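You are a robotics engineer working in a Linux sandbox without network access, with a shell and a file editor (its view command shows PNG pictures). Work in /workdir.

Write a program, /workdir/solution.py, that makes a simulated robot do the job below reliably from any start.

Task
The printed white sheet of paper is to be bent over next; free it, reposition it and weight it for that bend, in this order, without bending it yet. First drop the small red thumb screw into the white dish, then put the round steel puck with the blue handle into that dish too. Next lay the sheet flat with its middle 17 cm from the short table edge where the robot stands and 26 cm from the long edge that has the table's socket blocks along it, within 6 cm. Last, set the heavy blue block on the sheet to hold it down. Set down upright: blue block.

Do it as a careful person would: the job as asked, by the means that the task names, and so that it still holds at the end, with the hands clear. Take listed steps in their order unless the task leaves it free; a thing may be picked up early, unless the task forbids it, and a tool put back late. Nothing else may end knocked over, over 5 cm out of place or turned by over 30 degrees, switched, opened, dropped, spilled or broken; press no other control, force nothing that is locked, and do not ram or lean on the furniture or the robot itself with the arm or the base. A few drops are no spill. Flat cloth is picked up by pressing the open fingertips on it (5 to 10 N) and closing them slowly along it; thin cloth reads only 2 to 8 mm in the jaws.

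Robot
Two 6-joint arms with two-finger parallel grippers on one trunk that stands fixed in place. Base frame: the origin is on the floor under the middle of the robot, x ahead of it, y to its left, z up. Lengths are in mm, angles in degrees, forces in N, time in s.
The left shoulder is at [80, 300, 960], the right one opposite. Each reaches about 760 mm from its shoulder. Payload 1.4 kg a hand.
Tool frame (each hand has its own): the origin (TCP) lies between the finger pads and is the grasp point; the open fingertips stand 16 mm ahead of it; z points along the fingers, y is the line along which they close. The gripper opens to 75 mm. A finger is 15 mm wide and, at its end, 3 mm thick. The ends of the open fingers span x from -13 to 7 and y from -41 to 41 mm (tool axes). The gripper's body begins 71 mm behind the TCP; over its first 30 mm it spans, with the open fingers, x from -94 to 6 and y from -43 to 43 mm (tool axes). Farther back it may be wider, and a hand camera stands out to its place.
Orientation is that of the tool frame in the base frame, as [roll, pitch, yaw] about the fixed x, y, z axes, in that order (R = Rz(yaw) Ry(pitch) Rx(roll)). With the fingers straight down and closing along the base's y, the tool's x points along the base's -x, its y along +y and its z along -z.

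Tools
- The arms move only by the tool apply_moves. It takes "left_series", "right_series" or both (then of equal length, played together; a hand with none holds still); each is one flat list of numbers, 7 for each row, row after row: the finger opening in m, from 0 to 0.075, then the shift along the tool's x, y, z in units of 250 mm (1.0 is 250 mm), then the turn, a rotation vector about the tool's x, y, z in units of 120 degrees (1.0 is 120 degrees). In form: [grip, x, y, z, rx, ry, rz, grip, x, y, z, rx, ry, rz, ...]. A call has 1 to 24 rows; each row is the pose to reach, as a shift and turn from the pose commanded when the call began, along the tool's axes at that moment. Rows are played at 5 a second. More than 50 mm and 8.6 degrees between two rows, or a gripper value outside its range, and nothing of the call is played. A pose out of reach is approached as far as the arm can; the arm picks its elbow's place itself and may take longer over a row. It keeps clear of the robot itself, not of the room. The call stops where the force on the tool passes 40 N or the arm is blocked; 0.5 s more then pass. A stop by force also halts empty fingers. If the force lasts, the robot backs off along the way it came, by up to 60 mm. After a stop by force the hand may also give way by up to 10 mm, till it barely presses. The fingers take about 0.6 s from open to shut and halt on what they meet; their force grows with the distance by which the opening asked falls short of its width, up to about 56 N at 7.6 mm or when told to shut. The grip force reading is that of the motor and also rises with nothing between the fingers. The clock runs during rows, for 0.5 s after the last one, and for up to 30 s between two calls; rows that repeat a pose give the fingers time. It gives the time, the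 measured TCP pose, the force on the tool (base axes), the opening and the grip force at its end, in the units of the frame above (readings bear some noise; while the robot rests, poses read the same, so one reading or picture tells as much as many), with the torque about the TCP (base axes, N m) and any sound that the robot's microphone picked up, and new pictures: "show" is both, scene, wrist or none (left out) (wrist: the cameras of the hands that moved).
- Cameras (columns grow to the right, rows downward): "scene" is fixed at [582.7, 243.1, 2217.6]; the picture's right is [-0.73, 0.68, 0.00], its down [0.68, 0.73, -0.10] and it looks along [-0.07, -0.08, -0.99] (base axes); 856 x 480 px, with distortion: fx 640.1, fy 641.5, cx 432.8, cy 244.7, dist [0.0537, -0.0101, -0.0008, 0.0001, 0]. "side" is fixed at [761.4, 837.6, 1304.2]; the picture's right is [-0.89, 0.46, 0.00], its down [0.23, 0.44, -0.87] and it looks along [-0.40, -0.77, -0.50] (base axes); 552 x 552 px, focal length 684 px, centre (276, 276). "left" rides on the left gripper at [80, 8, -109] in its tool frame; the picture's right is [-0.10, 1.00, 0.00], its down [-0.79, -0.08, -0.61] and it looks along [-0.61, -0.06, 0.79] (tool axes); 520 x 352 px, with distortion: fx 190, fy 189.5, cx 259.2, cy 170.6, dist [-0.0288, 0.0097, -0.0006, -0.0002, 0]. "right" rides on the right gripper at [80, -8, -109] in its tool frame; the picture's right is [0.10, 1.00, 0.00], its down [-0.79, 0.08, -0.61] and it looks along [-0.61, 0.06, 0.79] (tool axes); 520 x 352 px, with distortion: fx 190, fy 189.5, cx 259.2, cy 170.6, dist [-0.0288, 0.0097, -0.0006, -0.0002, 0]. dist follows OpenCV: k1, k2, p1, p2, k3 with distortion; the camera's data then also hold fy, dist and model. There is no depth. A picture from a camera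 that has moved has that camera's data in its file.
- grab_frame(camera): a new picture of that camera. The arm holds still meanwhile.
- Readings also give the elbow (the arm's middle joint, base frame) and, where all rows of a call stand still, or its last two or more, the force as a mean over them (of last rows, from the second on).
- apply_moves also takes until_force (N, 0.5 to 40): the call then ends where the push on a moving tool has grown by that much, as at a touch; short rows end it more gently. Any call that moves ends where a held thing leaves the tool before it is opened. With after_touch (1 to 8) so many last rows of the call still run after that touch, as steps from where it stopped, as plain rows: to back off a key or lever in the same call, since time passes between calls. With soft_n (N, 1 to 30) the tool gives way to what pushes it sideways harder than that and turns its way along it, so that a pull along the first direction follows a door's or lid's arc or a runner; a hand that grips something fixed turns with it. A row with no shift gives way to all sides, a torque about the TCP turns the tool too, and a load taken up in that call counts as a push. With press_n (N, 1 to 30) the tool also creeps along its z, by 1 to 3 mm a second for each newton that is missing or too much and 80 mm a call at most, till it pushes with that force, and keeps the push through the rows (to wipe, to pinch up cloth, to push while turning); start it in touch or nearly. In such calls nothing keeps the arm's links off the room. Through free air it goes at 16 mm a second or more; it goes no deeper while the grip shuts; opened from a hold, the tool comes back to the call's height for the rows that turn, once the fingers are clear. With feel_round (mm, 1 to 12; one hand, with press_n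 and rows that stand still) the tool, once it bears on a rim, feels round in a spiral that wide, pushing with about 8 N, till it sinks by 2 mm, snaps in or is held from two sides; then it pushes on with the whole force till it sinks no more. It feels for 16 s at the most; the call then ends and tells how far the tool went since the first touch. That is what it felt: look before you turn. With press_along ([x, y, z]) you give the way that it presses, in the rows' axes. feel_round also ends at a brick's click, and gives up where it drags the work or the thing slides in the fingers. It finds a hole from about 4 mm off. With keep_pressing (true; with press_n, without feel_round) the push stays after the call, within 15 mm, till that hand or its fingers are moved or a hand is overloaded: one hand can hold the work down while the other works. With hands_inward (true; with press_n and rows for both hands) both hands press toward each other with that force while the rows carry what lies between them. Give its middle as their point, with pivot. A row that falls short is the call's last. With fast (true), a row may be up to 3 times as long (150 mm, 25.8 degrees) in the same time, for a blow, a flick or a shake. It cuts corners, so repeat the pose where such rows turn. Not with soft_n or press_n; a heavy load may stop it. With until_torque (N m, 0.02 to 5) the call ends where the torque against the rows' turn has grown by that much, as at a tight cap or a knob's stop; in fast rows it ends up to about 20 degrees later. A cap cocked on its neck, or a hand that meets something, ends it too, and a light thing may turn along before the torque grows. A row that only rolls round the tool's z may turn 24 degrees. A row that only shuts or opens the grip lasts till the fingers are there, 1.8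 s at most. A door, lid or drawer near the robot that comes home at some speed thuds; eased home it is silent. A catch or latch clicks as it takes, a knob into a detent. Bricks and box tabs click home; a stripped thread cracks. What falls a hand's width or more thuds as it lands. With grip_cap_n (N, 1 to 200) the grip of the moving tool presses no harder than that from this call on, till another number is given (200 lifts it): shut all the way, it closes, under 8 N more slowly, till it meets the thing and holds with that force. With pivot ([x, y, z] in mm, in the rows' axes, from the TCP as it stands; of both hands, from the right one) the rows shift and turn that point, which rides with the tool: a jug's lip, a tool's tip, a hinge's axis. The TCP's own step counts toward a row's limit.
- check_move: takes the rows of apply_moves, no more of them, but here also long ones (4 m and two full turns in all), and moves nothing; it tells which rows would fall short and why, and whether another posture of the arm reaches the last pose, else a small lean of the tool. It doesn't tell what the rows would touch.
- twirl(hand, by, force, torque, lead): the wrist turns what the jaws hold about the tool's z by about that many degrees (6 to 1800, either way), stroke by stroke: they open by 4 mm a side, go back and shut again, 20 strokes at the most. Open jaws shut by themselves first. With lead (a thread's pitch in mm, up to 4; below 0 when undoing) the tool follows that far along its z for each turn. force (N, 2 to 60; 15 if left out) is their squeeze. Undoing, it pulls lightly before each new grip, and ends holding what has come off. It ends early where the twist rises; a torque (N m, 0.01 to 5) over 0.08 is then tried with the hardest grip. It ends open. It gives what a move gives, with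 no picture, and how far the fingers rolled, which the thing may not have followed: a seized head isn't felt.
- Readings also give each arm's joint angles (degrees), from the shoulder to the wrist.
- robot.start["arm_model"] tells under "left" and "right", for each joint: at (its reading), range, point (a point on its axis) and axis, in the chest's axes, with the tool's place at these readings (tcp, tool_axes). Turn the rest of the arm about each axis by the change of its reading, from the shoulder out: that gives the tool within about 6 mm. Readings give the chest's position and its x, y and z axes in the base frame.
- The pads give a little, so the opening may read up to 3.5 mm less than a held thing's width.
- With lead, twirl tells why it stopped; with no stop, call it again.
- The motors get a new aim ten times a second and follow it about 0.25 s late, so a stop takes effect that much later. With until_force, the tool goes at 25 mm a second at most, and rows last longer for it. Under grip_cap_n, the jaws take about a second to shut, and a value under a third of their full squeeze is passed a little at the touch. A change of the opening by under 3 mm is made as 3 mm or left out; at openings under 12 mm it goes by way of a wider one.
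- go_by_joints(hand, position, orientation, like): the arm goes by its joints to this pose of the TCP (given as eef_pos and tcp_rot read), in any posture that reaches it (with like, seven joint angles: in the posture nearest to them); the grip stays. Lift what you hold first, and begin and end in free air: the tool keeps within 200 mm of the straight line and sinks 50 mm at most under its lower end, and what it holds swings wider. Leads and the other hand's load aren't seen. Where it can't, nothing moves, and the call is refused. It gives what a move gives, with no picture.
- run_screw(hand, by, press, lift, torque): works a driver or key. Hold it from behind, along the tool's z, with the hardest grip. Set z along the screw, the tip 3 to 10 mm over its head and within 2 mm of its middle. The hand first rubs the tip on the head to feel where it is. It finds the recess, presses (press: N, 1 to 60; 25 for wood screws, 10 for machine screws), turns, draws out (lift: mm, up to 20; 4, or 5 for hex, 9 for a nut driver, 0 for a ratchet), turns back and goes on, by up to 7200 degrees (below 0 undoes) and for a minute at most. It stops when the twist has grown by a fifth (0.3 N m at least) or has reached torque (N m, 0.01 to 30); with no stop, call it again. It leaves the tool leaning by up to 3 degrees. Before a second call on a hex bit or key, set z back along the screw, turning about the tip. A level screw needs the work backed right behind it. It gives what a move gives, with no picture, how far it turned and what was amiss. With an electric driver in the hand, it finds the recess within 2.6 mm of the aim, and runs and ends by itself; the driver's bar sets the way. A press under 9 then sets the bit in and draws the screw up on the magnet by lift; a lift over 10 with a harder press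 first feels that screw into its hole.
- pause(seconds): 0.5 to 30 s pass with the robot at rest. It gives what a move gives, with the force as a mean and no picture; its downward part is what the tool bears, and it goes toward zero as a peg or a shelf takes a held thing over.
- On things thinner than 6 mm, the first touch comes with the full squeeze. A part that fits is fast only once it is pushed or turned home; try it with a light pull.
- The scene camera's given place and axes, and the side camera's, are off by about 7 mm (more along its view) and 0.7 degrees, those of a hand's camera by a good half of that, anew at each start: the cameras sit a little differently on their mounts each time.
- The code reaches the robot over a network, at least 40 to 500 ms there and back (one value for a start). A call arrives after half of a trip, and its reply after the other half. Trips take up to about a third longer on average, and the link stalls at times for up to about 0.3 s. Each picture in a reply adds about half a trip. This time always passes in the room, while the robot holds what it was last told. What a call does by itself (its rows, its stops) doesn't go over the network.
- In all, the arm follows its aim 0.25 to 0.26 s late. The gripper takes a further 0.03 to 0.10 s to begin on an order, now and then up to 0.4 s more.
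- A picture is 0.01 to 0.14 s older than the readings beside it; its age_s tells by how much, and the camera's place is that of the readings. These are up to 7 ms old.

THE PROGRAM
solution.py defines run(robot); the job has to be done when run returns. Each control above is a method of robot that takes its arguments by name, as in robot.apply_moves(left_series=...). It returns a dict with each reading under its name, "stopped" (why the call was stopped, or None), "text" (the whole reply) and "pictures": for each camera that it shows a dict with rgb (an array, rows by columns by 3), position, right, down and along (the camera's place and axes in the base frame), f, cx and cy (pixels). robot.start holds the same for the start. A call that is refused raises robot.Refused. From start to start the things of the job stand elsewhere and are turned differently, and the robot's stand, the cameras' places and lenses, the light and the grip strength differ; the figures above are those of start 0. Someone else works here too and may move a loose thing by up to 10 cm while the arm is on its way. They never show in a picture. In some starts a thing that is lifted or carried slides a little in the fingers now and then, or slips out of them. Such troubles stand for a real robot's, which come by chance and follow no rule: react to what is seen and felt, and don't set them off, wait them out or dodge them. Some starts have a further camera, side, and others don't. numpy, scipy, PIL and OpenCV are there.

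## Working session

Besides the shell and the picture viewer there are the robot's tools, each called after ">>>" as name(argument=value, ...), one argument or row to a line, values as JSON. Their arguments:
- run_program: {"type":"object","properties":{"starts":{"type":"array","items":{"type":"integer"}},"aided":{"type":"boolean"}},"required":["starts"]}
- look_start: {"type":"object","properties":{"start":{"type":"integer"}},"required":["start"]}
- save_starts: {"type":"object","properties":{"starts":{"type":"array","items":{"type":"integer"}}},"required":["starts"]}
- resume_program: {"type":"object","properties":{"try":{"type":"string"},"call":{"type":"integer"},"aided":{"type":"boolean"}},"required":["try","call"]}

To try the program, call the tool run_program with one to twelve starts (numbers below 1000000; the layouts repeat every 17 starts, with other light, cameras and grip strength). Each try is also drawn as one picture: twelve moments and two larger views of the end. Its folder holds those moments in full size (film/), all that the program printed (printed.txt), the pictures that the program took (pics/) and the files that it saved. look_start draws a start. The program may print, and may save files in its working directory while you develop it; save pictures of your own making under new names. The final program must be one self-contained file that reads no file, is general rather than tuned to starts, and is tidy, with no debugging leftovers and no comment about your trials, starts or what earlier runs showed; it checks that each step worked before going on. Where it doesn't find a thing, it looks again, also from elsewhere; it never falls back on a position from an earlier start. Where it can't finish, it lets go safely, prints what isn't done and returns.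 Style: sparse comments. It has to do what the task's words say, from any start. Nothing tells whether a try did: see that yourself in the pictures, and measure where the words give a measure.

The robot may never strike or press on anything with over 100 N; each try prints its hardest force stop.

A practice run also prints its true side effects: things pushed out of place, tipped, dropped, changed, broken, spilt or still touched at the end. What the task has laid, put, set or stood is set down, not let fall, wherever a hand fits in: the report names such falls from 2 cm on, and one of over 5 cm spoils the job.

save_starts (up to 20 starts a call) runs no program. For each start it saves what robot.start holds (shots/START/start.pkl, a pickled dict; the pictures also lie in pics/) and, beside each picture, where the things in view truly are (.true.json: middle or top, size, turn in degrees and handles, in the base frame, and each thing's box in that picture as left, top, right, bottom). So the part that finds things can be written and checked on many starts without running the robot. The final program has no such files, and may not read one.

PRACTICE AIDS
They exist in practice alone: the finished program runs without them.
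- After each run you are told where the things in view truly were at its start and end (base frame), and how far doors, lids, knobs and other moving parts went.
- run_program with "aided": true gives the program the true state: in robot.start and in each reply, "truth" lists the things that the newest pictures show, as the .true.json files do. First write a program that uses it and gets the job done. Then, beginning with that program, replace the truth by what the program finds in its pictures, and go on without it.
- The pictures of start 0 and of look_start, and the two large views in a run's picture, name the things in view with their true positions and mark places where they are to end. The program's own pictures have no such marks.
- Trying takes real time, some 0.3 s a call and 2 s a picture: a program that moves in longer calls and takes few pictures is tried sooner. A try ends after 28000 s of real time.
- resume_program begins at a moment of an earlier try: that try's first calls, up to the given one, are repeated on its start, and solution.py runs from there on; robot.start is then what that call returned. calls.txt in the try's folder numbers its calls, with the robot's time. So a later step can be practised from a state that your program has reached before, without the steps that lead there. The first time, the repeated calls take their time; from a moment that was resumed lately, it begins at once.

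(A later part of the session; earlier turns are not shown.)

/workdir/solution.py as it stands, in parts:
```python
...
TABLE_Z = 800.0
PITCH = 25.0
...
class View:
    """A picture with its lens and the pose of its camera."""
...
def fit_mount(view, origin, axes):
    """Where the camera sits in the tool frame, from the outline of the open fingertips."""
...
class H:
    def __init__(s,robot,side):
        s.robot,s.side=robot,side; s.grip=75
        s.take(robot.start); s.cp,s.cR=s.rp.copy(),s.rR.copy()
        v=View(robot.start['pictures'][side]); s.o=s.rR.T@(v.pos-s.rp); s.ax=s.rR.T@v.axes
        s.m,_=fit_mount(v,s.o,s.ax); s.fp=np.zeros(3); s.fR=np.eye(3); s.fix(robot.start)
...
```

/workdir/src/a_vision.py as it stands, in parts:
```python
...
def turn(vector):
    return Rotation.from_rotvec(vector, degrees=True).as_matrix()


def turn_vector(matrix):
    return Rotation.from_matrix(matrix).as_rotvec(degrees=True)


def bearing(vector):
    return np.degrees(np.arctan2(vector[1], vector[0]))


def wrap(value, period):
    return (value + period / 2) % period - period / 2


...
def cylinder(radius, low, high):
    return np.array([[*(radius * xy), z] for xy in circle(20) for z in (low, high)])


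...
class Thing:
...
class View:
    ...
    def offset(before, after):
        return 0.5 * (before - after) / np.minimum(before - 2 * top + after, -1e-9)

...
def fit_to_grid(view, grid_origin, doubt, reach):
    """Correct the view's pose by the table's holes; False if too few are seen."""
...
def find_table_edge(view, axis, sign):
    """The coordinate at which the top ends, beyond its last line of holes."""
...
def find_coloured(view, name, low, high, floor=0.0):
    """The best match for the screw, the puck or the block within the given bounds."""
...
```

```bash
cd /workdir; cat > src/b_hand.py <<'E'

# ---------------------------------------------------------------- the hands

OPEN = 75.0
TRAVEL_Z = TABLE_Z + 120
ARM_STRETCH = 500.0


class Trouble(Exception):
    """A step did not go as planned."""


def tool_axes(heading, tilt):
    """Fingers down, then tilted up toward the heading; they close along a level line."""
    return turn(UP * heading) @ turn([0, -tilt, 0]) @ np.diag([-1.0, 1.0, -1.0])


def ahead(heading):
    return turn(UP * heading)[:, 0]


def hand_outline(gap):
    """Points on the underside of the fingers, the body and the camera, in the tool frame."""
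    finger = [(6, 3, 16), (-12, 3, 16), (6, 8, -10), (-30, 6, -8), (6, 15, -35), (-55, 10, -35),
              (6, 24, -55), (-95, 8, -50)]
    points = [(x, side * (gap / 2 + y), z) for x, y, z in finger for side in (-1, 1)]
    points += [(x, y, z) for x, z in ((88, -106), (104, -122)) for y in (-20, 20)]
    return np.array(points + [(6, 0, -60), (45, 0, -118), (-145, 0, -135)], float)


class Hand:
    """One arm; pos and axes are its readings, corrected by what its camera last saw."""

    def __init__(self, robot, side):
        self.robot, self.side = robot, side
        joints = np.array(robot.start["arm_model"][side]["point"]) + robot.start["chest position"]
        self.base = np.r_[joints[0, :2], joints[1, 2]]
        self.offset, self.twist = np.zeros(3), np.eye(3)
        self.grip, self.load = OPEN, None
        self.read(robot.start)
        self.aim_axes = self.read_axes
        view = View(robot.start["pictures"][side])
        self.camera_place = self.read_axes.T @ (view.pos - self.read_pos)
        self.camera_axes = self.read_axes.T @ view.axes
        self.mounts = []

    def read(self, reply):
        self.read_pos = np.array(reply[f"{self.side}_eef_pos"], float)
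        self.read_axes = Rotation.from_euler("xyz", reply[f"{self.side}_tcp_rot"], degrees=True).as_matrix()
        self.gap = reply[f"{self.side}_finger_gap"]

    @property
    def pos(self):
        return self.read_pos + self.offset

    @property
    def axes(self):
        return self.read_axes @ self.twist

    @property
    def mount(self):
        return np.median(self.mounts, 0) if self.mounts else self.camera_place

    def stretch(self, pos, axes):
        """Distance from shoulder to wrist at this pose; infinite if the wrist cannot take it."""
        axes = axes @ self.twist.T
        centre = pos - self.offset + axes @ [-44.5, 0, -166] - self.base
        outward = ahead(bearing(centre))
        along = np.array([axes[:, 2] @ outward, axes[2, 2]])
        wrist = np.array([centre @ outward - 20, centre[2]]) - 74 * along / norm(along)
        distance = norm(wrist)
        forearm = bearing(wrist) - np.degrees(np.arccos(min(distance / 516, 1))) - 14
        if abs(forearm - bearing(along)) > 82 or abs(wrap(bearing(axes[:, 1]) - 90 - bearing(outward), 360)) > 100:
            return np.inf
        return distance

    def move(self, *poses, grip=None, pace=30.0, hold=0, **options):
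        """Go through the (position, axes) poses at up to `pace` mm a row."""
        self.grip = self.grip if grip is None else grip
        stops = [(self.pos, self.axes), *poses]
        places = np.array([np.r_[pos - self.pos, turn_vector(axes @ self.axes.T)] for pos, axes in stops])
        legs = np.diff(places, axis=0)
        times = np.r_[0, np.cumsum(np.maximum(norm(legs[:, :3], axis=1) / pace, norm(legs[:, 3:], axis=1) / 6) + 1e-6)]
        count = int(np.ceil(times[-1]))
        speeds = np.r_[0.3, 0.7, np.ones(count - 2), 0.7, 0.3] if count > 1 else np.ones(2)
        moments = np.r_[np.cumsum(speeds) / speeds.sum(), np.ones(hold)] * times[-1]
        rows = np.array([np.interp(moments, times, column) for column in places.T]).T
        origin, first_axes = np.zeros(3), self.aim_axes
        for batch in np.array_split(rows, np.ceil(len(rows) / 24)):
            series = []
            for row in batch:
                axes = turn(row[3:]) @ first_axes
                series += [self.grip / 1000, *(self.aim_axes.T @ (row[:3] - origin) / 250),
                           *(turn_vector(self.aim_axes.T @ axes) / 120)]
            reply = self.robot.apply_moves(**{f"{self.side}_series": [float(v) for v in series]}, **options)
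            self.read(reply)
            dev_move(self, batch[-1, :3] - origin, reply, len(batch))  #DEV
            origin, self.aim_axes = batch[-1, :3], axes
            if reply["stopped"]:
                self.aim_axes = self.read_axes
                raise Trouble(f"the {self.side} arm stopped: {reply['stopped']}")

    def shift(self, vector, **options):
        self.move((self.pos + vector, self.axes), **options)

    def set_grip(self, gap, **options):
        self.shift(np.zeros(3), grip=min(gap, OPEN), hold=3, **options)

    def look(self, grid_origin, picture=None):
        """A picture from the hand's camera; where it shows the holes, they correct the pose."""
        if picture is None:
            reply = self.robot.grab_frame(camera=self.side)
            picture = reply["pictures"][self.side]
            dev_frame(reply)  #DEV
        view = View(picture)
        if self.gap > OPEN - 1:
            mount, score = fit_mount(view, self.camera_place, self.camera_axes)
            if score > 0.8:
                self.mounts.append(mount)
        view.pos, view.axes = self.pos + self.axes @ self.mount, self.axes @ self.camera_axes
        dev_view(self, view)  #DEV
        if any(fit_to_grid(view, grid_origin, doubt, 450) for doubt in (4, 11)):
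            self.twist = self.read_axes.T @ view.axes @ self.camera_axes.T
            self.offset = view.pos - self.axes @ self.mount - self.read_pos
        dev_look(self, view)  #DEV
        return view

    def park(self):
        """Up, and out to the side of the table."""
        heading = 50 * np.sign(self.base[1])
        home = np.r_[(self.base + 340 * ahead(heading))[:2], TRAVEL_Z + 20]
        if norm(self.pos - home) > 40:
            inward = -ahead(bearing(self.pos - self.base))
            above = self.pos + (UP + 0.25 * inward) * max(home[2] - self.pos[2], 0)
            self.move((above, self.axes), (home, tool_axes(heading, 15)), pace=40)

E
cat > src/dev.py <<'E'
import pickle, copy
np.set_printoptions(precision=1, suppress=True, linewidth=250)
NM = dict(screw='thumb screw', puck='polishing puck', block='riser block', dish='porcelain dish', sheet='data sheet')
DEV = dict(truth={}, n=0, log=open('log.txt', 'w'), views=[])
def dlog(*a):
    print(*a, file=DEV['log'], flush=True)
def dev_frame(r):
    DEV['n'] += 1
    t = r.get('truth') or []
    if isinstance(t, dict): t = t.get('things', [])
    for x in t: DEV['truth'][x['name']] = x
def dev_move(h, dp, r, n):
    DEV['n'] += 1
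    h.cp = getattr(h, 'cp', np.array(h.robot.start[h.side + '_eef_pos'])) + dp
    extra = {k: v for k, v in r.items() if not k.startswith(('left', 'right', 'chest', 'text', 'time', 'pictures', 'truth', 'stopped'))}
    dlog(DEV['n'], h.side[0], 't%.0f' % r['time_s'], 'dp', dp, 'pos', h.pos, 'lag', h.read_pos - h.cp, 'tilt %.1f' % np.degrees(np.arccos(-h.axes[2, 2])), 'F', r[h.side + '_wrist_force'], 'g', h.gap, r[h.side + '_finger_force'], r['stopped'] or '', extra or '')
    if r['stopped']: h.cp = h.read_pos.copy()
def dev_view(h, v):
    v.prior = (v.pos.copy(), v.axes.copy()); v.dev = None
def dev_look(h, v):
    DEV['views'].append(dict(n=DEV['n'], side=h.side if h else 'scene', prior=getattr(v, 'prior', None), pos=v.pos.copy(), axes=v.axes.copy(), white=v.white, holes=v.holes, truth=copy.deepcopy(DEV['truth']), tcp=h and (h.pos, h.axes), read=h and (h.read_pos, h.read_axes), load=h and h.load and h.load.name))
    pickle.dump(DEV['views'], open('views.pkl', 'wb'))
    if h: dlog(DEV['n'], '   look', len(v.holes), v.dev, 'off', h.offset, 'tw', turn_vector(h.twist), 'mount', h.mount, len(h.mounts), 'pos', h.pos)
def dev_thing(name, t, tag=''):
    T = DEV['truth'].get(NM[name])
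    if DEV['views']: DEV['views'][-1].setdefault('asked', []).append(name)
    if t is None: return dlog('     ', tag, name, 'NONE', T and T['centre'])
    dlog('     ', tag, name, t.pos, 'yaw %.0f' % t.yaw, 'up' if t.upright else 'LYING', 'mis %.1f' % t.misfit, *(('err', t.pos[:2] - T['centre'][:2], 'z', T.get('foot_top_z'), 'yaw', T.get('yaw'), 'tilt', T.get('tilt')) if T else ()))
E
cat > src/c_job.py <<'E'

# ---------------------------------------------------------------- the job

GRIP_HEIGHT = {"screw": 29.0, "puck": 35.0, "block": 28.0}
GRIP_WIDTH = {"screw": (1.5, 30), "puck": (14, 46), "block": (44, 62)}


@dataclass
class Load:
    name: str
    place: np.ndarray   # the middle of its foot, in the tool frame
    tilt: float


@dataclass
class Grasp:
    hand: Hand
    heading: float
    tilt: float
    cost: float


def clearance(points, obstacles):
    """Least distance from the points to the upright cylinders (x, y, radius, top)."""
    if not len(obstacles):
        return np.inf
    beside = norm(points[:, None, :2] - obstacles[:, :2], axis=2) - obstacles[:, 2]
    return np.maximum(beside, points[:, None, 2] - obstacles[:, 3]).min()


class Job:
    def __init__(self, robot):
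        self.robot = robot
        self.left, self.right = self.hands = Hand(robot, "left"), Hand(robot, "right")
        self.grid = np.zeros(2)
        self.corner = None
        self.things = {}

    # ------------------------------------------------------------ looking

    def find_table(self):
        """Tie the hands to the grid of holes and find the corner between the two named edges."""
        origins = []
        for hand in self.hands:
            if len(hand.look(np.zeros(2), self.robot.start["pictures"][hand.side]).holes):
                origins += [-hand.offset[:2]] * (1 + 3 * len(hand.mounts))
            hand.offset = np.zeros(3)
        if origins:
            self.grid = np.angle(np.exp(2j * np.pi * np.array(origins) / PITCH).sum(0)) * PITCH / (2 * np.pi)
        dlog('grid', self.grid)  #DEV
        self.left.park()
        hand, edges = self.right, ([], [])
        hand.shift(UP * 50)
        for reach, heading in ((400, -5), (430, -15), (430, 5), (360, -10), (460, -20)):
            hand.move((np.r_[(hand.base + reach * ahead(heading))[:2], TRAVEL_Z + 20], tool_axes(heading, 12)))
            view = hand.look(self.grid)
            for axis, found in enumerate(edges):
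                found += filter(None, [find_table_edge(view, axis, -1)])
            dlog('edges', edges)  #DEV
            if all(np.sum(np.abs(np.array(found) - np.median(found or 0)) < 8) > 1 for found in edges):
                break
        if not all(edges):
            raise Trouble("the table's edges were not seen")
        self.corner = np.array([np.median(found) for found in edges])

    @property
    def goal(self):
        return np.r_[self.corner + GOAL_FROM_CORNER, TABLE_Z]

    def find(self, view, name, near=None, within=150.0):
        inset = {"sheet": 60, "dish": 20}.get(name, 0)
        low, high = self.corner + inset, self.corner + [WORK_DEPTH, 950] - inset
        if near is not None:
            low, high = np.maximum(low, near[:2] - within), np.minimum(high, near[:2] + within)
        if name in KINDS:
            thing = find_coloured(view, name, low, high)
        else:
            thing = (find_dish if name == "dish" else find_sheet)(view, low, high)
        dev_thing(name, thing, '' if name in KINDS else np.array(view.dev) * 100)  #DEV
        return thing

    def scene(self):
        reply = self.robot.grab_frame(camera="scene")
        dev_frame(reply)  #DEV
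        view = View(reply["pictures"]["scene"])
        fit_to_grid(view, self.grid, 3, 2000)
        dev_look(None, view)  #DEV
        return view

    def survey(self):
        for hand in self.hands:
            hand.park()
        view = self.scene()
        self.things = {name: self.find(view, name) for name in ("sheet", "dish", *KINDS)}

    def need(self, name):
        if not self.things[name]:
            raise Trouble(f"the {name} was not found")
        return self.things[name]

    # ------------------------------------------------------------ planning

    def obstacles(self, *leave_out):
        sizes = {name: (kind.radius, kind.height) for name, kind in KINDS.items()}
        sizes["dish"] = (DISH_RADIUS + 2, DISH_HEIGHT)
        return np.array([[*self.things[name].pos[:2], radius, TABLE_Z + height]
                         for name, (radius, height) in sizes.items()
                         if self.things[name] and name not in leave_out])

    def grip_point(self, name, thing):
        return np.r_[thing.pos[:2], TABLE_Z + (GRIP_HEIGHT[name] if thing.upright else 21)]

    def plan_grasp(self, hand, name, thing):
        """The hand's best way to take the thing, or None if it is out of reach."""
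        point = self.grip_point(name, thing)
        outward = bearing(point - hand.base)
        if name == "block":
            choices = [(thing.yaw + 90 * k, 0 if k % 2 else 8) for k in range(4)]
        elif thing.upright:
            choices = [(outward + swing, 0) for swing in range(-40, 41, 10)]
        else:
            choices = [(thing.yaw + swing + flip, abs(swing)) for swing in (-20, -10, 0, 10, 20) for flip in (0, 180)]
        obstacles, grasps = self.obstacles(name), []
        for (heading, cost), tilt in product(choices, range(0, 53, 2)):
            heading = outward + wrap(heading - outward, 360)
            axes = tool_axes(heading, tilt)
            stretch = hand.stretch(point, axes)
            if stretch > ARM_STRETCH + 8:
                continue
            outline = hand_outline(OPEN) @ axes.T + point
            way_in = np.vstack([outline + (UP - 0.6 * ahead(heading)) * rise for rise in (0, 15, 30, 45)])
            cost += 0.1 * abs(heading - outward) + 0.3 * abs(tilt - 25) + 2 * max(tilt - 42, 0)
            cost += 0.03 * max(stretch - ARM_STRETCH + 25, 0) ** 2 + 3 * max(20 - clearance(way_in, obstacles), 0)
            grasps.append(Grasp(hand, heading, tilt, cost))
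        return min(grasps, key=lambda grasp: grasp.cost, default=None)

    def carrying_pose(self, hand, foot):
        """The pose that has the load's foot at the given place, with the hand facing outward."""
        axes = tool_axes(bearing(foot - hand.base), hand.load.tilt)
        return foot - axes @ hand.load.place, axes

    # ------------------------------------------------------------ handling

    def sight(self, hand, name, thing):
        """Where the thing is now, as the hand's camera has it."""
        view = hand.look(self.grid)
        seen = self.find(view, name, thing.pos)
        if seen is None:
            raise Trouble(f"the {name} is no longer in view")
        if not len(view.holes):
            # Without the holes the picture gives a direction but no sure distance.
            sighting = seen.pos - view.pos
            error = thing.pos - view.pos - sighting * norm(thing.pos - view.pos) / norm(sighting)
            dlog('      by direction', error)  #DEV
            if norm(error) < 12:
                hand.offset = hand.offset + error
                return thing
        self.things[name] = seen
        return seen

    def pick(self, name, grasp):
        hand, thing = grasp.hand, self.things[name]
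        dlog('PICK', name, hand.side, grasp.heading, grasp.tilt, grasp.cost)  #DEV
        rises = [TRAVEL_Z - self.grip_point(name, thing)[2], 50, 22, 7, 0]
        stage = 0
        hand.grip = OPEN
        for _ in range(14):
            way_in = UP - 0.6 * ahead(grasp.heading)
            axes = tool_axes(grasp.heading, grasp.tilt)
            hand.move((self.grip_point(name, thing) + way_in * rises[stage], axes), pace=14 if stage else 40)
            before = thing
            if stage < 4:
                thing = self.sight(hand, name, thing)
            if stage == 0:
                grasp = self.plan_grasp(hand, name, thing)
                if grasp is None:
                    raise Trouble(f"the {name} is out of the hand's reach")
            elif norm(thing.pos - before.pos) > 20:
                raise Trouble(f"the {name} has moved")
            miss = axes.T @ (self.grip_point(name, thing) + way_in * rises[stage] - hand.pos)
            dlog('      stage', stage, 'miss', miss)  #DEV
            if np.all(np.abs(miss) < [(30, 30, 30), (12, 7, 12), (8, 4, 8), (6, 4, 6), (3.5, 3, 3.5)][stage]):
                stage += 1
                if stage == len(rises):
                    break
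        else:
            raise Trouble(f"the hand did not settle at the {name}")
        hand.set_grip(0, grip_cap_n=200 if name == "block" else 30)
        foot = np.r_[thing.pos[:2], TABLE_Z]
        place = hand.axes.T @ (foot - hand.pos) * [1, 0, 1]
        hand.load = Load(name, place, np.degrees(np.arccos(-hand.axes[2, 2])))
        self.check_hold(hand)

    def check_hold(self, hand):
        least, most = GRIP_WIDTH[hand.load.name]
        if not least < hand.gap < most:
            raise Trouble(f"the {hand.load.name} is not in the fingers")

    def carry(self, hand, foot):
        """Take the load to over the given place, no higher than its way demands."""
        load = hand.load
        start = hand.pos + hand.axes @ load.place
        heading = bearing(hand.axes[:, 1]) - 90
        start[2] = max(start[2], TABLE_Z + 20)
        axes = tool_axes(heading, load.tilt)
        for _ in range(4):
            if (hand.pos + hand.axes @ load.place)[2] > start[2] - 6:
                break
            hand.move((start - axes @ load.place, axes), pace=10)
            self.check_hold(hand)
        obstacles, kind = self.obstacles(load.name), KINDS[load.name]
        shares = np.linspace(0, 1, int(norm(foot - start) / 15) + 2)
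        feet = start + shares[:, None] * (foot - start)
        feet[1:-1, 2] = min(start[2], foot[2])
        turns = [tool_axes(heading + share * wrap(bearing(foot - hand.base) - heading, 360), load.tilt)
                 for share in shares]
        for place, axes in zip(feet[1:], turns[1:]):
            outline = np.vstack([(hand_outline(hand.gap) - load.place) @ axes.T, cylinder(kind.radius, 0, 20)])
            while clearance(outline + place, obstacles) < 18:
                place[2] += 3
        feet[:, 2] = (feet[:, 2] - 1.5 * norm(feet[:, None, :2] - feet[:, :2], axis=2)).max(1)
        hand.move(*[(place - axes @ load.place, axes) for place, axes in zip(feet, turns)], pace=20)
        self.check_hold(hand)

    def set_down(self, hand, foot):
        """Lower the load till it bears at the given place, let go and draw back."""
        pos, axes = self.carrying_pose(hand, foot)
        for rise in (30, 12, 0):
            if hand.pos[2] > pos[2] + rise + 5:
                hand.move((pos + UP * rise, axes), pace=8)
        if hand.load.name != "screw":
            heights = [hand.pos[2]]
            while len(heights) < 12 and (len(heights) < 4 or heights[-4] - heights[-1] > 3):
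                hand.shift(-5 * UP)
                heights.append(hand.pos[2])
        dev_frame(self.robot.grab_frame(camera=hand.side)); dev_thing(hand.load.name, Thing(hand.pos + hand.axes @ hand.load.place), 'AT RELEASE')  #DEV
        self.let_go(hand)

    def let_go(self, hand):
        hand.set_grip(hand.gap + (25 if hand.load.name == "block" else 11))
        hand.load = None
        hand.shift(UP * 45 - hand.axes[:, 2] * 20, pace=12)

    def put_in_dish(self, name):
        thing, dish = self.need(name), self.need("dish")
        hand = min(self.hands, key=lambda h: norm(dish.pos - h.base))
        self.take(name, hand)
        outward = ahead(bearing(dish.pos - hand.base))
        self.carry(hand, dish.pos + 22 * UP - 25 * outward)
        dish = self.sight(hand, "dish", dish)
        if name == "screw":
            aside = -16 * outward
        else:
            aside = 12 * outward
        foot = np.r_[(dish.pos + aside)[:2], TABLE_Z + DISH_FLOOR + (6 if name == "screw" else 2)]
        hand.move(self.carrying_pose(hand, foot + 55 * UP), pace=12)
        self.set_down(hand, foot)
        hand.look(self.grid); dev_thing(name, dish, 'DISH-THING')  #DEV

    def take(self, name, hand):
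        """Get the thing into this hand; the other one fetches it if it lies too far off."""
        grasp = self.plan_grasp(hand, name, self.things[name])
        if grasp is None or grasp.cost > 30:
            other = self.left if hand is self.right else self.right
            fetch = self.plan_grasp(other, name, self.things[name])
            if fetch and (grasp is None or fetch.cost < grasp.cost - 15):
                self.pick(name, fetch)
                foot = np.r_[self.corner[0] + 130, 30, TABLE_Z]
                self.carry(other, foot + 20 * UP)
                self.set_down(other, foot)
                self.survey()
                grasp = self.plan_grasp(hand, name, self.need(name))
        if grasp is None:
            raise Trouble(f"the {name} is out of reach")
        self.pick(name, grasp)

    def slide_sheet(self):
        """Press the fingertips on the sheet ahead of its middle and draw it along."""
        sheet, hand = self.need("sheet"), self.right
        way = self.goal - sheet.pos
        spot = sheet.pos + 60 * way / norm(way)
        heading = bearing(spot + way / 2 - hand.base)
        tilt = next((t for t in range(10, 46, 2) if hand.stretch(spot + 16 * UP, tool_axes(heading, t)) < 480), 45)
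        axes = tool_axes(heading, tilt)
        touch = spot - axes @ [6, 0, 16]
        hand.move((np.r_[(touch - 40 * ahead(heading))[:2], TRAVEL_Z], axes), grip=50, pace=40)
        hand.look(self.grid)
        for rise in (35, 8):
            hand.move((touch + rise * UP, axes), pace=14)
        hand.shift(np.zeros(3), hold=8, press_n=5)
        hand.shift(way, pace=10, press_n=5)
        hand.shift(60 * UP, pace=12)

    def weight_sheet(self):
        self.need("block")
        sheet = self.need("sheet")
        self.take("block", self.left)
        foot = np.r_[self.corner[0] + 130, 40, TABLE_Z]
        self.carry(self.left, foot + 20 * UP)
        self.left.look(self.grid)
        self.set_down(self.left, foot)
        self.survey()
        self.take("block", self.right)
        self.carry(self.right, sheet.pos + 20 * UP)
        self.set_down(self.right, sheet.pos)


def run(robot):
    job = Job(robot)
    job.find_table()
    job.survey()
    job.put_in_dish("screw")
    job.survey()
    job.put_in_dish("puck")
    job.survey()
    job.slide_sheet()
    job.survey()
    job.weight_sheet()
    job.survey()
E
cat > build.py <<'E'
import sys
s=''.join(open(f'/workdir/src/{n}.py').read() for n in ('a_vision','b_hand','c_job'))
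if 'final' in sys.argv: s=''.join(l for l in s.splitlines(True) if '#DEV' not in l)
else:
    s+='\n\n'+open('/workdir/src/dev.py').read()
    for a in sys.argv[1:]: s+='\n\n'+open(a).read()
open('/workdir/solution.py','w').write(s); compile(s,'solution.py','exec')
E
python3 build.py
```

```text
(no output)
```

>>> run_program(
  starts=[4],
  aided=true,
)

```text
start 4: the program ran to its end; ended at 208 s after 130 calls; force stops 0; side effects: none; picture: runs/007_start4/film.png
truly, at the start (base frame, mm): thumb screw middle [476.0, -46.0, 814.0], turned 128.0 degrees; porcelain dish middle [463.0, 220.0, 826.0], turned -177.0 degrees; polishing puck middle [534.0, 51.0, 825.0], turned 4.0 degrees; data sheet middle [550.0, -50.0, 800.0], its own corners [[478.0, -217.0, 800.0], [684.0, -173.0, 800.0], [622.0, 117.0, 801.0], [416.0, 73.0, 800.0]], 100% lying open; riser block middle [636.0, 267.0, 827.0], turned 124.0 degrees
truly, at the end (base frame, mm): thumb screw middle [442.0, 223.0, 818.0], turned 121.0 degrees; porcelain dish middle [459.0, 222.0, 826.0], turned 179.0 degrees; polishing puck middle [472.0, 226.0, 834.0], turned 25.0 degrees; data sheet middle [566.0, -232.0, 800.0], its own corners [[497.0, -400.0, 800.0], [701.0, -354.0, 800.0], [635.0, -64.0, 800.0], [431.0, -111.0, 800.0]], 100% lying open; riser block middle [563.0, -228.0, 828.0], turned 7.0 degrees
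truly, parts that move: first detector console clear button slides from 0 (shut) to 3 (open) mm: -0 at the start, -0 to -0 on the way, -0 at the end; first detector console store button slides from 0 (shut) to 3 (open) mm: -0 at the start, -0 to -0 on the way, -0 at the end; first detector console power switch turns from -7 (shut) to 7 (open) degrees: -7 at the start, -7 to -7 on the way, -7 at the end; first detector console lamp knob turns from 0 (shut) to 220 (open) degrees: 0 at the start, 0 to 0 on the way, 0 at the end; first detector console bias knob turns from 0 (shut) to 165 (open) degrees: 0 at the start, 0 to 0 on the way, 0 at the end; first detector console sensor knob turns from 0 (shut) to 165 (open) degrees: 0 at the start, 0 to 0 on the way, 0 at the end
```

View /workdir/runs/007_start4/film.png

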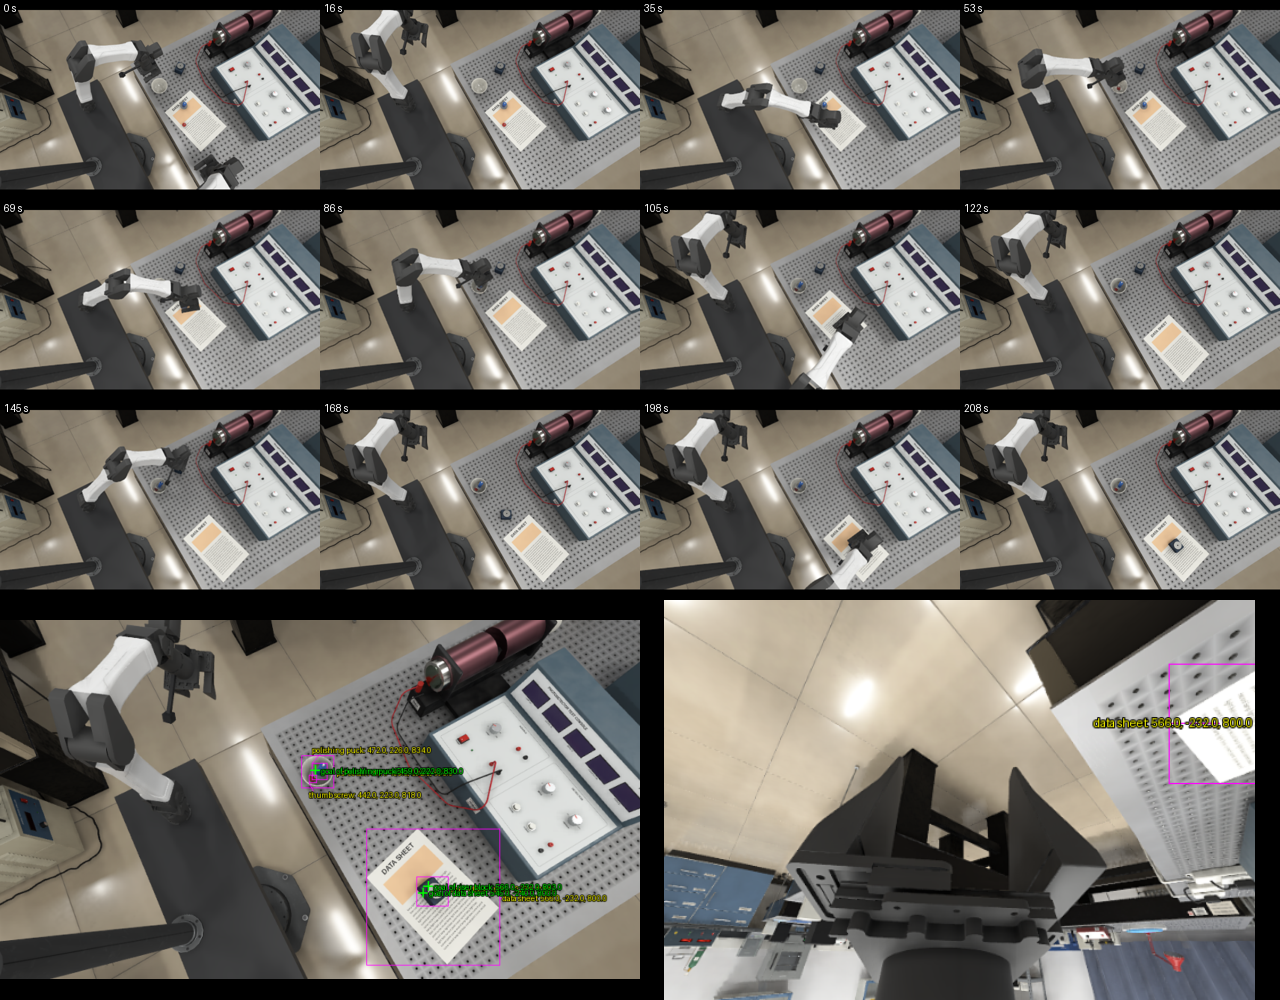

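```bash
cd /workdir; ls runs/007_start4; sed 's/  */ /g; s/\[ /[/g; s/mount.*pos/pos/' runs/007_start4/log.txt | grep -v "^ *\(\[.*\] dish\|[0-9.]* sheet\)" | cut -c1-150 | head -135
```

```text
calls.txt
film
film.png
log.txt
pics
printed.txt
solution.py
views.pkl
0 look 75 (75, 132) off [2.6 -6.7 -0.1] tw [-0.8 -6.5 -1.6] pos [402.9 292.2 899.2]
0 look 78 (78, 130) off [2. 19.2 1.1] tw [-1.1 0.8 -4.1] pos [399.9 -284. 885.3]
grid [-2.3 6.3]
1 l t3 dp [-121.7 261.5 40.7] pos [276.6 556.8 940.7] lag [-2. -3.6 0.7] tilt 14.8 F [-2.2, -3.7, -0.8] g 75.1 0.0 
2 r t5 dp [0. 0. 50.] pos [395.4 -303.4 927.8] lag [-2.5 -0.2 -6.4] tilt 1.7 F [0.0, -0.3, -1.8] g 75.1 0.1 
3 r t6 dp [63.2 -31.6 12.2] pos [458. -332.3 948.1] lag [-3.1 2.5 1.7] tilt 12.7 F [-6.3, 1.3, -1.3] g 75.1 0.0 
4 look 120 (120, 180) off [-1.5 2.4 -0.3] tw [-1.3 1.2 -4.3] pos [456.5 -329.9 947.8]
edges ([], [np.float64(-498.7)])
5 r t8 dp [19. -81.5 -7.8] pos [478.7 -411.8 940.4] lag [0.2 2. 2.1] tilt 12.8 F [-6.0, 2.3, -1.8] g 75.1 0.1 
6 look 108 (108, 183) off [-1.1 4.2 -0.9] tw [-1.1 1.4 -4.2] pos [479.1 -410. 939.8]
edges ([], [np.float64(-498.7), np.float64(-499.7)])
7 r t10 dp [9.3 147.3 0.2] pos [487.3 -267.1 939.2] lag [-1. -2.4 1.3] tilt 11.8 F [-2.6, -1.1, -0.5] g 75.1 0.0 
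8 look 119 (119, 260) off [-1.4 -0.7 -0.3] tw [-0.9 1.3 -4. ] pos [487. -272. 939.8]
edges ([], [np.float64(-498.7), np.float64(-499.7), np.float64(-498.7)])
9 r t12 dp [-72.4 -90.6 0.2] pos [415.8 -358.7 936.6] lag [0.3 1.5 -2.1] tilt 10.9 F [3.9, 0.0, 0.1] g 75.1 0.1 
10 look 108 (108, 171) off [-1.4 3.2 -1.7] tw [-1. 1.2 -4.2] pos [415.8 -354.8 935.2]
edges ([np.float64(379.7)], [np.float64(-498.7), np.float64(-499.7), np.float64(-498.7), np.float64(-490.7)])
11 r t14 dp [76.6 -102.6 4.8] pos [492.1 -457. 945.2] lag [-0. 1.9 3.1] tilt 13.3 F [-8.4, 3.3, -2.1] g 75.1 0.0 
12 look 93 (93, 132) off [-0.8 4.8 -0.7] tw [-1.1 1.4 -4.2] pos [492.7 -455.4 946.2]
edges ([np.float64(379.7)], [np.float64(-498.7), np.float64(-499.7), np.float64(-498.7), np.float64(-490.7), np.float64(-499.7)])
13 r t16 dp [-214. -105.1 -6.2] pos [280.6 -561.9 935.4] lag [1.9 0.5 -1.5] tilt 14.0 F [1.6, -1.0, 0.9] g 75.1 0.1 
 screw [476.7 -44.6 804.5] yaw -1 up mis 0.3 err [0.7 1.4] z [800.0, 828.0] yaw 128.0 tilt 0
 puck [536.1 54.1 824.5] yaw -3 up mis 0.5 err [2.1 3.1] z [800.0, 850.0] yaw 4.0 tilt 0
 block [636.4 268.3 822. ] yaw 123 up mis 1.0 err [0.4 1.3] z [800.0, 855.0] yaw 124.0 tilt 0
PICK screw left -39.58747344725805 30 1.7616455938144076
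15 l t24 dp [158.1 -566.6 -20.7] pos [436.7 -4.3 921.8] lag [-0. 2. 2.5] tilt 30.2 F [1.7, -0.9, 1.4] g 75.1 0.0 
16 look 72 (72, 168) off [-6.2 12.8 8. ] tw [-1.5 -5.8 -1.5] pos [430.5 8.5 929.8]
 screw [477.2 -20.4 804.5] yaw 14 up mis 0.3 err [1.2 25.6] z [800.0, 828.0] yaw 128.0 tilt 0
 stage 0 miss [5.1 7.4 8.4]
17 l t26 dp [22.9 -10.7 -50.8] pos [449.1 -4.8 879.9] lag [-4.3 -0.7 3.4] tilt 29.7 F [-3.5, 3.4, -0.1] g 75.1 0.1 
18 look 0 (31, 139) off [-6.2 12.8 8. ] tw [-1.5 -5.8 -1.5] pos [449.1 -4.8 879.9]
 screw [478.1 -19.3 804.5] yaw 1 up mis 0.3 err [2.1 26.7] z [800.0, 828.0] yaw 128.0 tilt 0
 by direction [-0.9 -1.1 -0. ]
 stage 1 miss [-1.2 6.1 1.7]
19 l t28 dp [18.5 -6.5 -28.9] pos [468.1 -11.5 851.5] lag [-2.9 0.2 3.8] tilt 30.2 F [-8.5, 4.9, -0.1] g 75.1 0.1 
20 look 0 (5, 109) off [-7.1 11.7 8. ] tw [-1.5 -5.8 -1.5] pos [468.1 -11.5 851.5]
 screw [477. -22. 804.5] yaw -1 up mis 0.2 err [1. 24.] z [800.0, 828.0] yaw 128.0 tilt 0
 by direction [0.6 1.2 -0.4]
 stage 2 miss [0.3 -2.8 -0.1]
21 l t30 dp [5.1 -7.5 -15. ] pos [475.4 -18.2 835.4] lag [-1.3 -0.1 3.3] tilt 30.2 F [-10.4, 8.2, 0.0] g 75.1 0.1 
22 look 0 (6, 107) off [-6.5 12.8 7.5] tw [-1.5 -5.8 -1.5] pos [475.4 -18.2 835.4]
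 screw [475.9 -21.6 804.5] yaw 1 up mis 0.2 err [-0.1 24.4] z [800.0, 828.0] yaw 128.0 tilt 0
 by direction [1.2 1.2 0.1]
 stage 3 miss [1.1 -2.5 -1.2]
23 l t31 dp [0.6 -3.5 -6.5] pos [476.5 -18.3 829. ] lag [-2. 2.1 3.3] tilt 29.8 F [-5.0, 5.4, 0.4] g 75.1 0.0 
 stage 4 miss [-1.6 -1.3 0.9]
24 l t35 dp [0. 0. 0.] pos [479.3 -20.4 830. ] lag [0.8 -0. 4.3] tilt 30.1 F [-3.9, 2.2, 0.7] g 4.6 31.6 
25 l t37 dp [-0. -0. 20.] pos [476.6 -18.2 838.2] lag [-1.9 2.2 -7.5] tilt 28.9 F [-2.4, 1.6, -3.0] g 4.6 30.9 
26 l t38 dp [2.7 -2.2 11.8] pos [478.5 -20. 846. ] lag [-2.6 2.7 -11.5] tilt 29.4 F [-2.5, 1.3, -2.4] g 4.6 31.3 
27 l t42 dp [-38.5 244.9 57. ] pos [442.7 221.1 911.9] lag [0.1 -1.1 -2.6] tilt 31.3 F [7.1, -2.8, 0.9] g 4.6 31.3 
28 look 51 (51, 154) off [-2.5 19.4 11.2] tw [-1. -6.3 -1.5] pos [445.5 226.4 915.5]
29 l t44 dp [4.6 22. -17.5] pos [449.8 247.4 903.6] lag [-0.3 -2.1 3. ] tilt 30.9 F [-3.2, 0.2, 0.9] g 4.6 32.0 
30 l t46 dp [0.3 1. -30.6] pos [450.5 248.2 874.2] lag [0.1 -2.3 4.2] tilt 30.3 F [-4.1, 0.5, 1.0] g 4.6 31.1 
31 l t48 dp [-0.4 0.2 -19.2] pos [451.1 248.9 855.6] lag [1. -1.8 4.8] tilt 30.2 F [0.4, -0.1, 2.0] g 4.6 31.7 
32 l t49 dp [-1. -0.5 -12.6] pos [450.2 249.1 842.9] lag [1.1 -1.1 4.7] tilt 30.0 F [-0.1, 0.2, 0.6] g 4.6 31.4 
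 AT RELEASE screw [448.4 249.3 812.9] yaw 0 up mis 0.0 err [1.4 24.3] z [815.0, 843.0] yaw 154.0 tilt 2
34 l t51 dp [0. 0. 0.] pos [450.2 249.4 842.6] lag [1.1 -0.8 4.4] tilt 30.0 F [-0.3, -0.5, 1.8] g 15.7 0.0 
35 l t53 dp [-9.9 1.3 62.3] pos [437.3 251.3 894. ] lag [-1.9 -0.2 -6.5] tilt 28.8 F [-2.9, 0.3, -3.0] g 15.7 0.1 
36 look 57 (57, 137) off [-1.9 21.3 10.4] tw [-0.9 -6.4 -1.7] pos [437.9 253.2 893.2]
 DISH-THING screw [464.1 245.5 851. ] yaw 0 up mis 0.0 err [7.1 25.5] z [804.0, 832.0] yaw 124.0 tilt 0
37 l t56 dp [-159.2 307.1 46.8] pos [281. 558.6 947. ] lag [0.4 -1.9 0.5] tilt 16.0 F [-0.9, -2.5, -1.8] g 15.7 0.1 
 screw [458.5 222.6 804.5] yaw -3 up mis 0.6 err [1.5 2.6] z [804.0, 832.0] yaw 124.0 tilt 0
 puck [536.2 54. 824.5] yaw -3 up mis 0.5 err [2.2 3. ] z [800.0, 850.0] yaw 4.0 tilt 0
 block [636.4 268.2 822. ] yaw 123 up mis 1.0 err [0.4 1.2] z [800.0, 855.0] yaw 124.0 tilt 0
PICK puck left -27.315659239555032 32 2.1
39 l t63 dp [209.9 -481.2 -27. ] pos [489.9 80.8 920.9] lag [-0.5 1.5 1.4] tilt 32.0 F [-9.3, 6.8, -3.3] g 75.1 0.0 
40 look 66 (66, 191) off [-4.8 15.4 10.9] tw [-1.4 -5.9 -1.8] pos [487. 74.9 921.4]
 puck [539. 74.7 824.5] yaw 1 up mis 0.5 err [5. 23.7] z [800.0, 850.0] yaw 4.0 tilt 0
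 stage 0 miss [4.7 23.7 -1.3]
41 l t65 dp [24.9 12.5 -36.4] pos [510.4 85. 886.4] lag [-2. -0.9 2.8] tilt 30.0 F [-11.4, 4.4, -0.8] g 75.1 0.1 
42 look 0 (47, 197) off [-4.8 15.4 10.9] tw [-1.4 -5.9 -1.8] pos [510.4 85. 886.4]
 puck [540.4 73.9 824.5] yaw -5 up mis 0.6 err [6.4 22.9] z [800.0, 850.0] yaw 4.0 tilt 0
 by direction [-0.5 0.3 -0.8]
 stage 1 miss [-0.5 2.8 1. ]
43 l t67 dp [17.2 -5. -28.6] pos [525.9 82. 857.2] lag [-3.2 0.7 3.1] tilt 29.5 F [-5.6, 2.3, -0.2] g 75.1 0.1 
44 look 0 (37, 174) off [-5.3 15.8 10.1] tw [-1.4 -5.9 -1.8] pos [525.9 82. 857.2]
 puck [542.1 71.9 824.5] yaw 13 up mis 1.0 err [8.1 20.9] z [800.0, 850.0] yaw 4.0 tilt 0
 by direction [-0.6 1.4 -1.8]
 stage 2 miss [-3.3 -2. 0.1]
45 l t69 dp [9.9 -6.8 -13.4] pos [536.6 75.2 842.9] lag [-1.8 -0.5 4. ] tilt 30.5 F [-7.3, 3.8, 1.1] g 75.1 0.1 
46 look 0 (7, 155) off [-5.9 17.1 8.3] tw [-1.4 -5.9 -1.8] pos [536.6 75.2 842.9]
 puck [539.1 73.2 824.5] yaw 6 up mis 1.0 err [5.1 22.2] z [800.0, 850.0] yaw 4.0 tilt 0
 by direction [0.5 1.2 -0.3]
 stage 3 miss [1.7 -0.7 -0.3]
47 l t70 dp [2. -1.7 -7.6] pos [540.3 74.9 834.8] lag [-0.5 -0.3 3.8] tilt 30.2 F [-10.5, 6.5, -0.1] g 75.1 0.0 
 stage 4 miss [0.8 -0.8 -0.7]
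48 l t74 dp [0. 0. 0.] pos [541.8 74. 834. ] lag [1. -1.2 3. ] tilt 30.5 F [3.6, -1.4, 0.8] g 18.8 28.7 
49 l t76 dp [-0. -0.1 20. ] pos [536.3 77. 839.9] lag [-4.5 1.9 -11.1] tilt 28.7 F [-3.8, 1.7, -1.9] g 18.8 28.4 
50 l t77 dp [5.5 -3.1 14.1] pos [541.9 74.9 853.7] lag [-4.3 2.9 -11.4] tilt 29.8 F [5.7, -2.8, -1.2] g 18.8 29.3 
51 l t80 dp [-100.8 149.7 53.3] pos [444.1 220.2 912.8] lag [-1.3 -1.5 -5.6] tilt 31.3 F [4.3, -1.1, -1.4] g 18.8 28.6 
52 look 48 (48, 139) off [-2.7 18.9 11.3] tw [-1. -6.3 -1.6] pos [446.9 220.8 916.1]
53 l t82 dp [30.6 23.1 -18.1] pos [472.3 245.7 901.3] lag [-6.5 0.2 -2.3] tilt 30.6 F [-5.8, 0.1, -2.8] g 18.8 28.5 
54 l t84 dp [5.2 -1.8 -28.3] pos [483. 242.9 878.8] lag [-1. -0.8 3.5] tilt 31.4 F [0.9, -0.3, 1.7] g 18.8 28.4 
55 l t86 dp [-5.5 1. -23.8] pos [483. 243.3 863.7] lag [4.4 -1.4 12.2] tilt 31.8 F [1.5, -0.9, 5.3] g 18.6 28.5 
56 l t88 dp [-5.5 0.6 -20.7] pos [490.4 242.4 861.3] lag [17.3 -3. 30.5] tilt 34.1 F [-3.3, 0.5, 11.5] g 18.6 28.3 
57 l t88 dp [0. 0. -5.] pos [491.2 242.1 861.1] lag [18.1 -3.3 35.3] tilt 34.4 F [-3.1, 0.1, 14.2] g 18.6 28.5 
58 l t89 dp [0. 0. -5.] pos [495.7 241.8 861.1] lag [22.6 -3.6 40.3] tilt 35.5 F [-2.0, 0.4, 13.8] g 18.6 27.9 
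59 l t90 dp [0. 0. -5.] pos [503.3 239.9 860.2] lag [30.2 -5.5 44.4] tilt 37.2 F [-3.2, 0.3, 13.1] g 18.6 27.9 
 AT RELEASE puck [504.4 239.7 826.1] yaw 0 up mis 0.0 err [22.4 19.7] z [823.0, 890.0] yaw 26.0 tilt 20
61 l t92 dp [0. 0. 0.] pos [486. 243.4 828.7] lag [12.9 -2. 12.9] tilt 32.3 F [0.4, -0.7, 3.3] g 29.6 0.0 
62 l t94 dp [-10.6 1.4 61.9] pos [460.1 247.5 870.3] lag [-2.4 0.8 -7.4] tilt 28.3 F [1.2, -0.1, -3.2] g 29.6 0.0 
63 look 0 (24, 129) off [-2.7 18.9 11.3] tw [-1. -6.3 -1.6] pos [460.1 247.5 870.3]
 DISH-THING puck [462.9 246.7 851. ] yaw 0 up mis 0.0 err [-9.1 20.7] z [800.0, 868.0] yaw 25.0 tilt 20
64 l t98 dp [-181.4 312.8 69.7] pos [281.3 556.9 948.2] lag [0.3 -2.7 0.8] tilt 16.1 F [-4.1, -6.5, -2.7] g 29.6 0.0 
 screw [441.5 225.6 804.5] yaw 34 up mis 1.2 err [-0.5 2.6] z [804.0, 832.0] yaw 121.0 tilt 0
 puck [479.5 236.5 815.5] yaw 35 LYING mis 1.2 err [7.5 10.5] z [800.0, 868.0] yaw 25.0 tilt 20
 block [636.3 268.4 822. ] yaw 123 up mis 1.0 err [0.3 1.4] z [800.0, 855.0] yaw 124.0 tilt 0
66 r t104 dp [232.4 446.9 -15.4] pos [510.7 -117.6 924.4] lag [-0.4 -2.1 2.8] tilt 21.2 F [0.9, -1.2, 1.2] g 49.9 0.1 
67 look 0 (96, 372) off [-0.8 4.8 -0.7] tw [-1.1 1.4 -4.2] pos [510.7 -117.6 924.4]
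68 r t107 dp [41.5 10.4 -72.3] pos [551.8 -103.4 853.9] lag [-0.8 1.8 4.6] tilt 19.8 F [-9.9, -3.4, -1.5] g 49.9 0.0 
69 r t109 dp [0.4 -3.8 -28.8] pos [553.8 -106.2 828.9] lag [0.8 2.8 8.4] tilt 20.2 F [-0.1, 1.3, 2.7] g 49.9 0.1 
70 r t111 dp [0. 0. 0.] pos [566.7 -102.7 818.5] lag [13.7 6.3 -2. ] tilt 21.7 F [-6.8, -1.1, 3.6] g 49.9 0.0 
71 r t116 dp [-3.4 -191.4 0. ] pos [598.1 -286. 818.4] lag [48.5 14.4 -2.1] tilt 27.8 F [4.5, 2.0, 7.8] g 49.9 0.1 
72 r t118 dp [0. 0. 60.] pos [560.7 -294.2 828.7] lag [11.1 6.2 -51.8] tilt 18.3 F [-0.7, 1.1, -2.2] g 49.9 0.0 
73 r t122 dp [-282. -266.3 111.3] pos [282.6 -563. 950.8] lag [15.1 3.8 -41.1] tilt 16.3 F [-1.1, 2.6, -1.8] g 49.9 0.1 
 screw [441.5 225.6 804.5] yaw 48 up mis 1.2 err [-0.5 2.6] z [804.0, 832.0] yaw 121.0 tilt 0
 puck [477.7 232.5 824.5] yaw -41 up mis 2.1 err [5.7 6.5] z [800.0, 868.0] yaw 25.0 tilt 20
 block [636.4 268.3 822. ] yaw 123 up mis 1.0 err [0.4 1.3] z [800.0, 855.0] yaw 124.0 tilt 0
PICK block left -56.942699518783776 50 43.23047399697027
75 l t130 dp [325. -242.4 -28.2] pos [605.5 320. 922.9] lag [-0.5 2.8 3.7] tilt 49.5 F [-8.7, -2.0, -2.5] g 74.8 0.0 
76 look 51 (51, 142) off [6. 26.7 4.9] tw [-4. -2. 2.2] pos [614.2 327.8 916.5]
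 block [636.5 293.1 822. ] yaw 126 up mis 0.8 err [0.5 26.1] z [800.0, 855.0] yaw 124.0 tilt 0
 stage 0 miss [6.2 -0.2 -12.9]
77 l t134 dp [-2. -52.2 -38.5] pos [612.8 274.4 878.4] lag [0.2 1.6 4. ] tilt 32.8 F [-3.9, 1.6, -0.4] g 74.8 0.1 
78 look 0 (44, 150) off [6. 26.7 4.9] tw [-4. -2. 2.2] pos [612.8 274.4 878.4]
 block [626.2 300.9 822. ] yaw 120 up mis 2.0 err [-9.8 33.9] z [800.0, 855.0] yaw 124.0 tilt 0
 by direction [8.1 -9.5 2. ]
 stage 1 miss [3.3 13.8 -1.6]
79 l t136 dp [-11. 9.1 -0.4] pos [601.2 279.1 866.6] lag [-0.4 -2.8 -7.4] tilt 31.0 F [5.7, -1.5, -0.7] g 74.8 0.0 
80 look 0 (43, 152) off [6. 26.7 4.9] tw [-4. -2. 2.2] pos [601.2 279.1 866.6]
 block [627.3 301.4 822. ] yaw 121 up mis 2.1 err [-8.7 34.4] z [800.0, 855.0] yaw 124.0 tilt 0
 by direction [-0.4 -0. -0.5]
 stage 1 miss [-9.2 3. -8.4]
81 l t138 dp [14.7 14.2 -16. ] pos [613.6 293.6 861.2] lag [-2.3 -2.5 3.8] tilt 32.6 F [-6.4, -0.5, 0.7] g 74.8 0.0 
82 look 0 (28, 137) off [5.6 26.7 4.3] tw [-4. -2. 2.2] pos [613.6 293.6 861.2]
```

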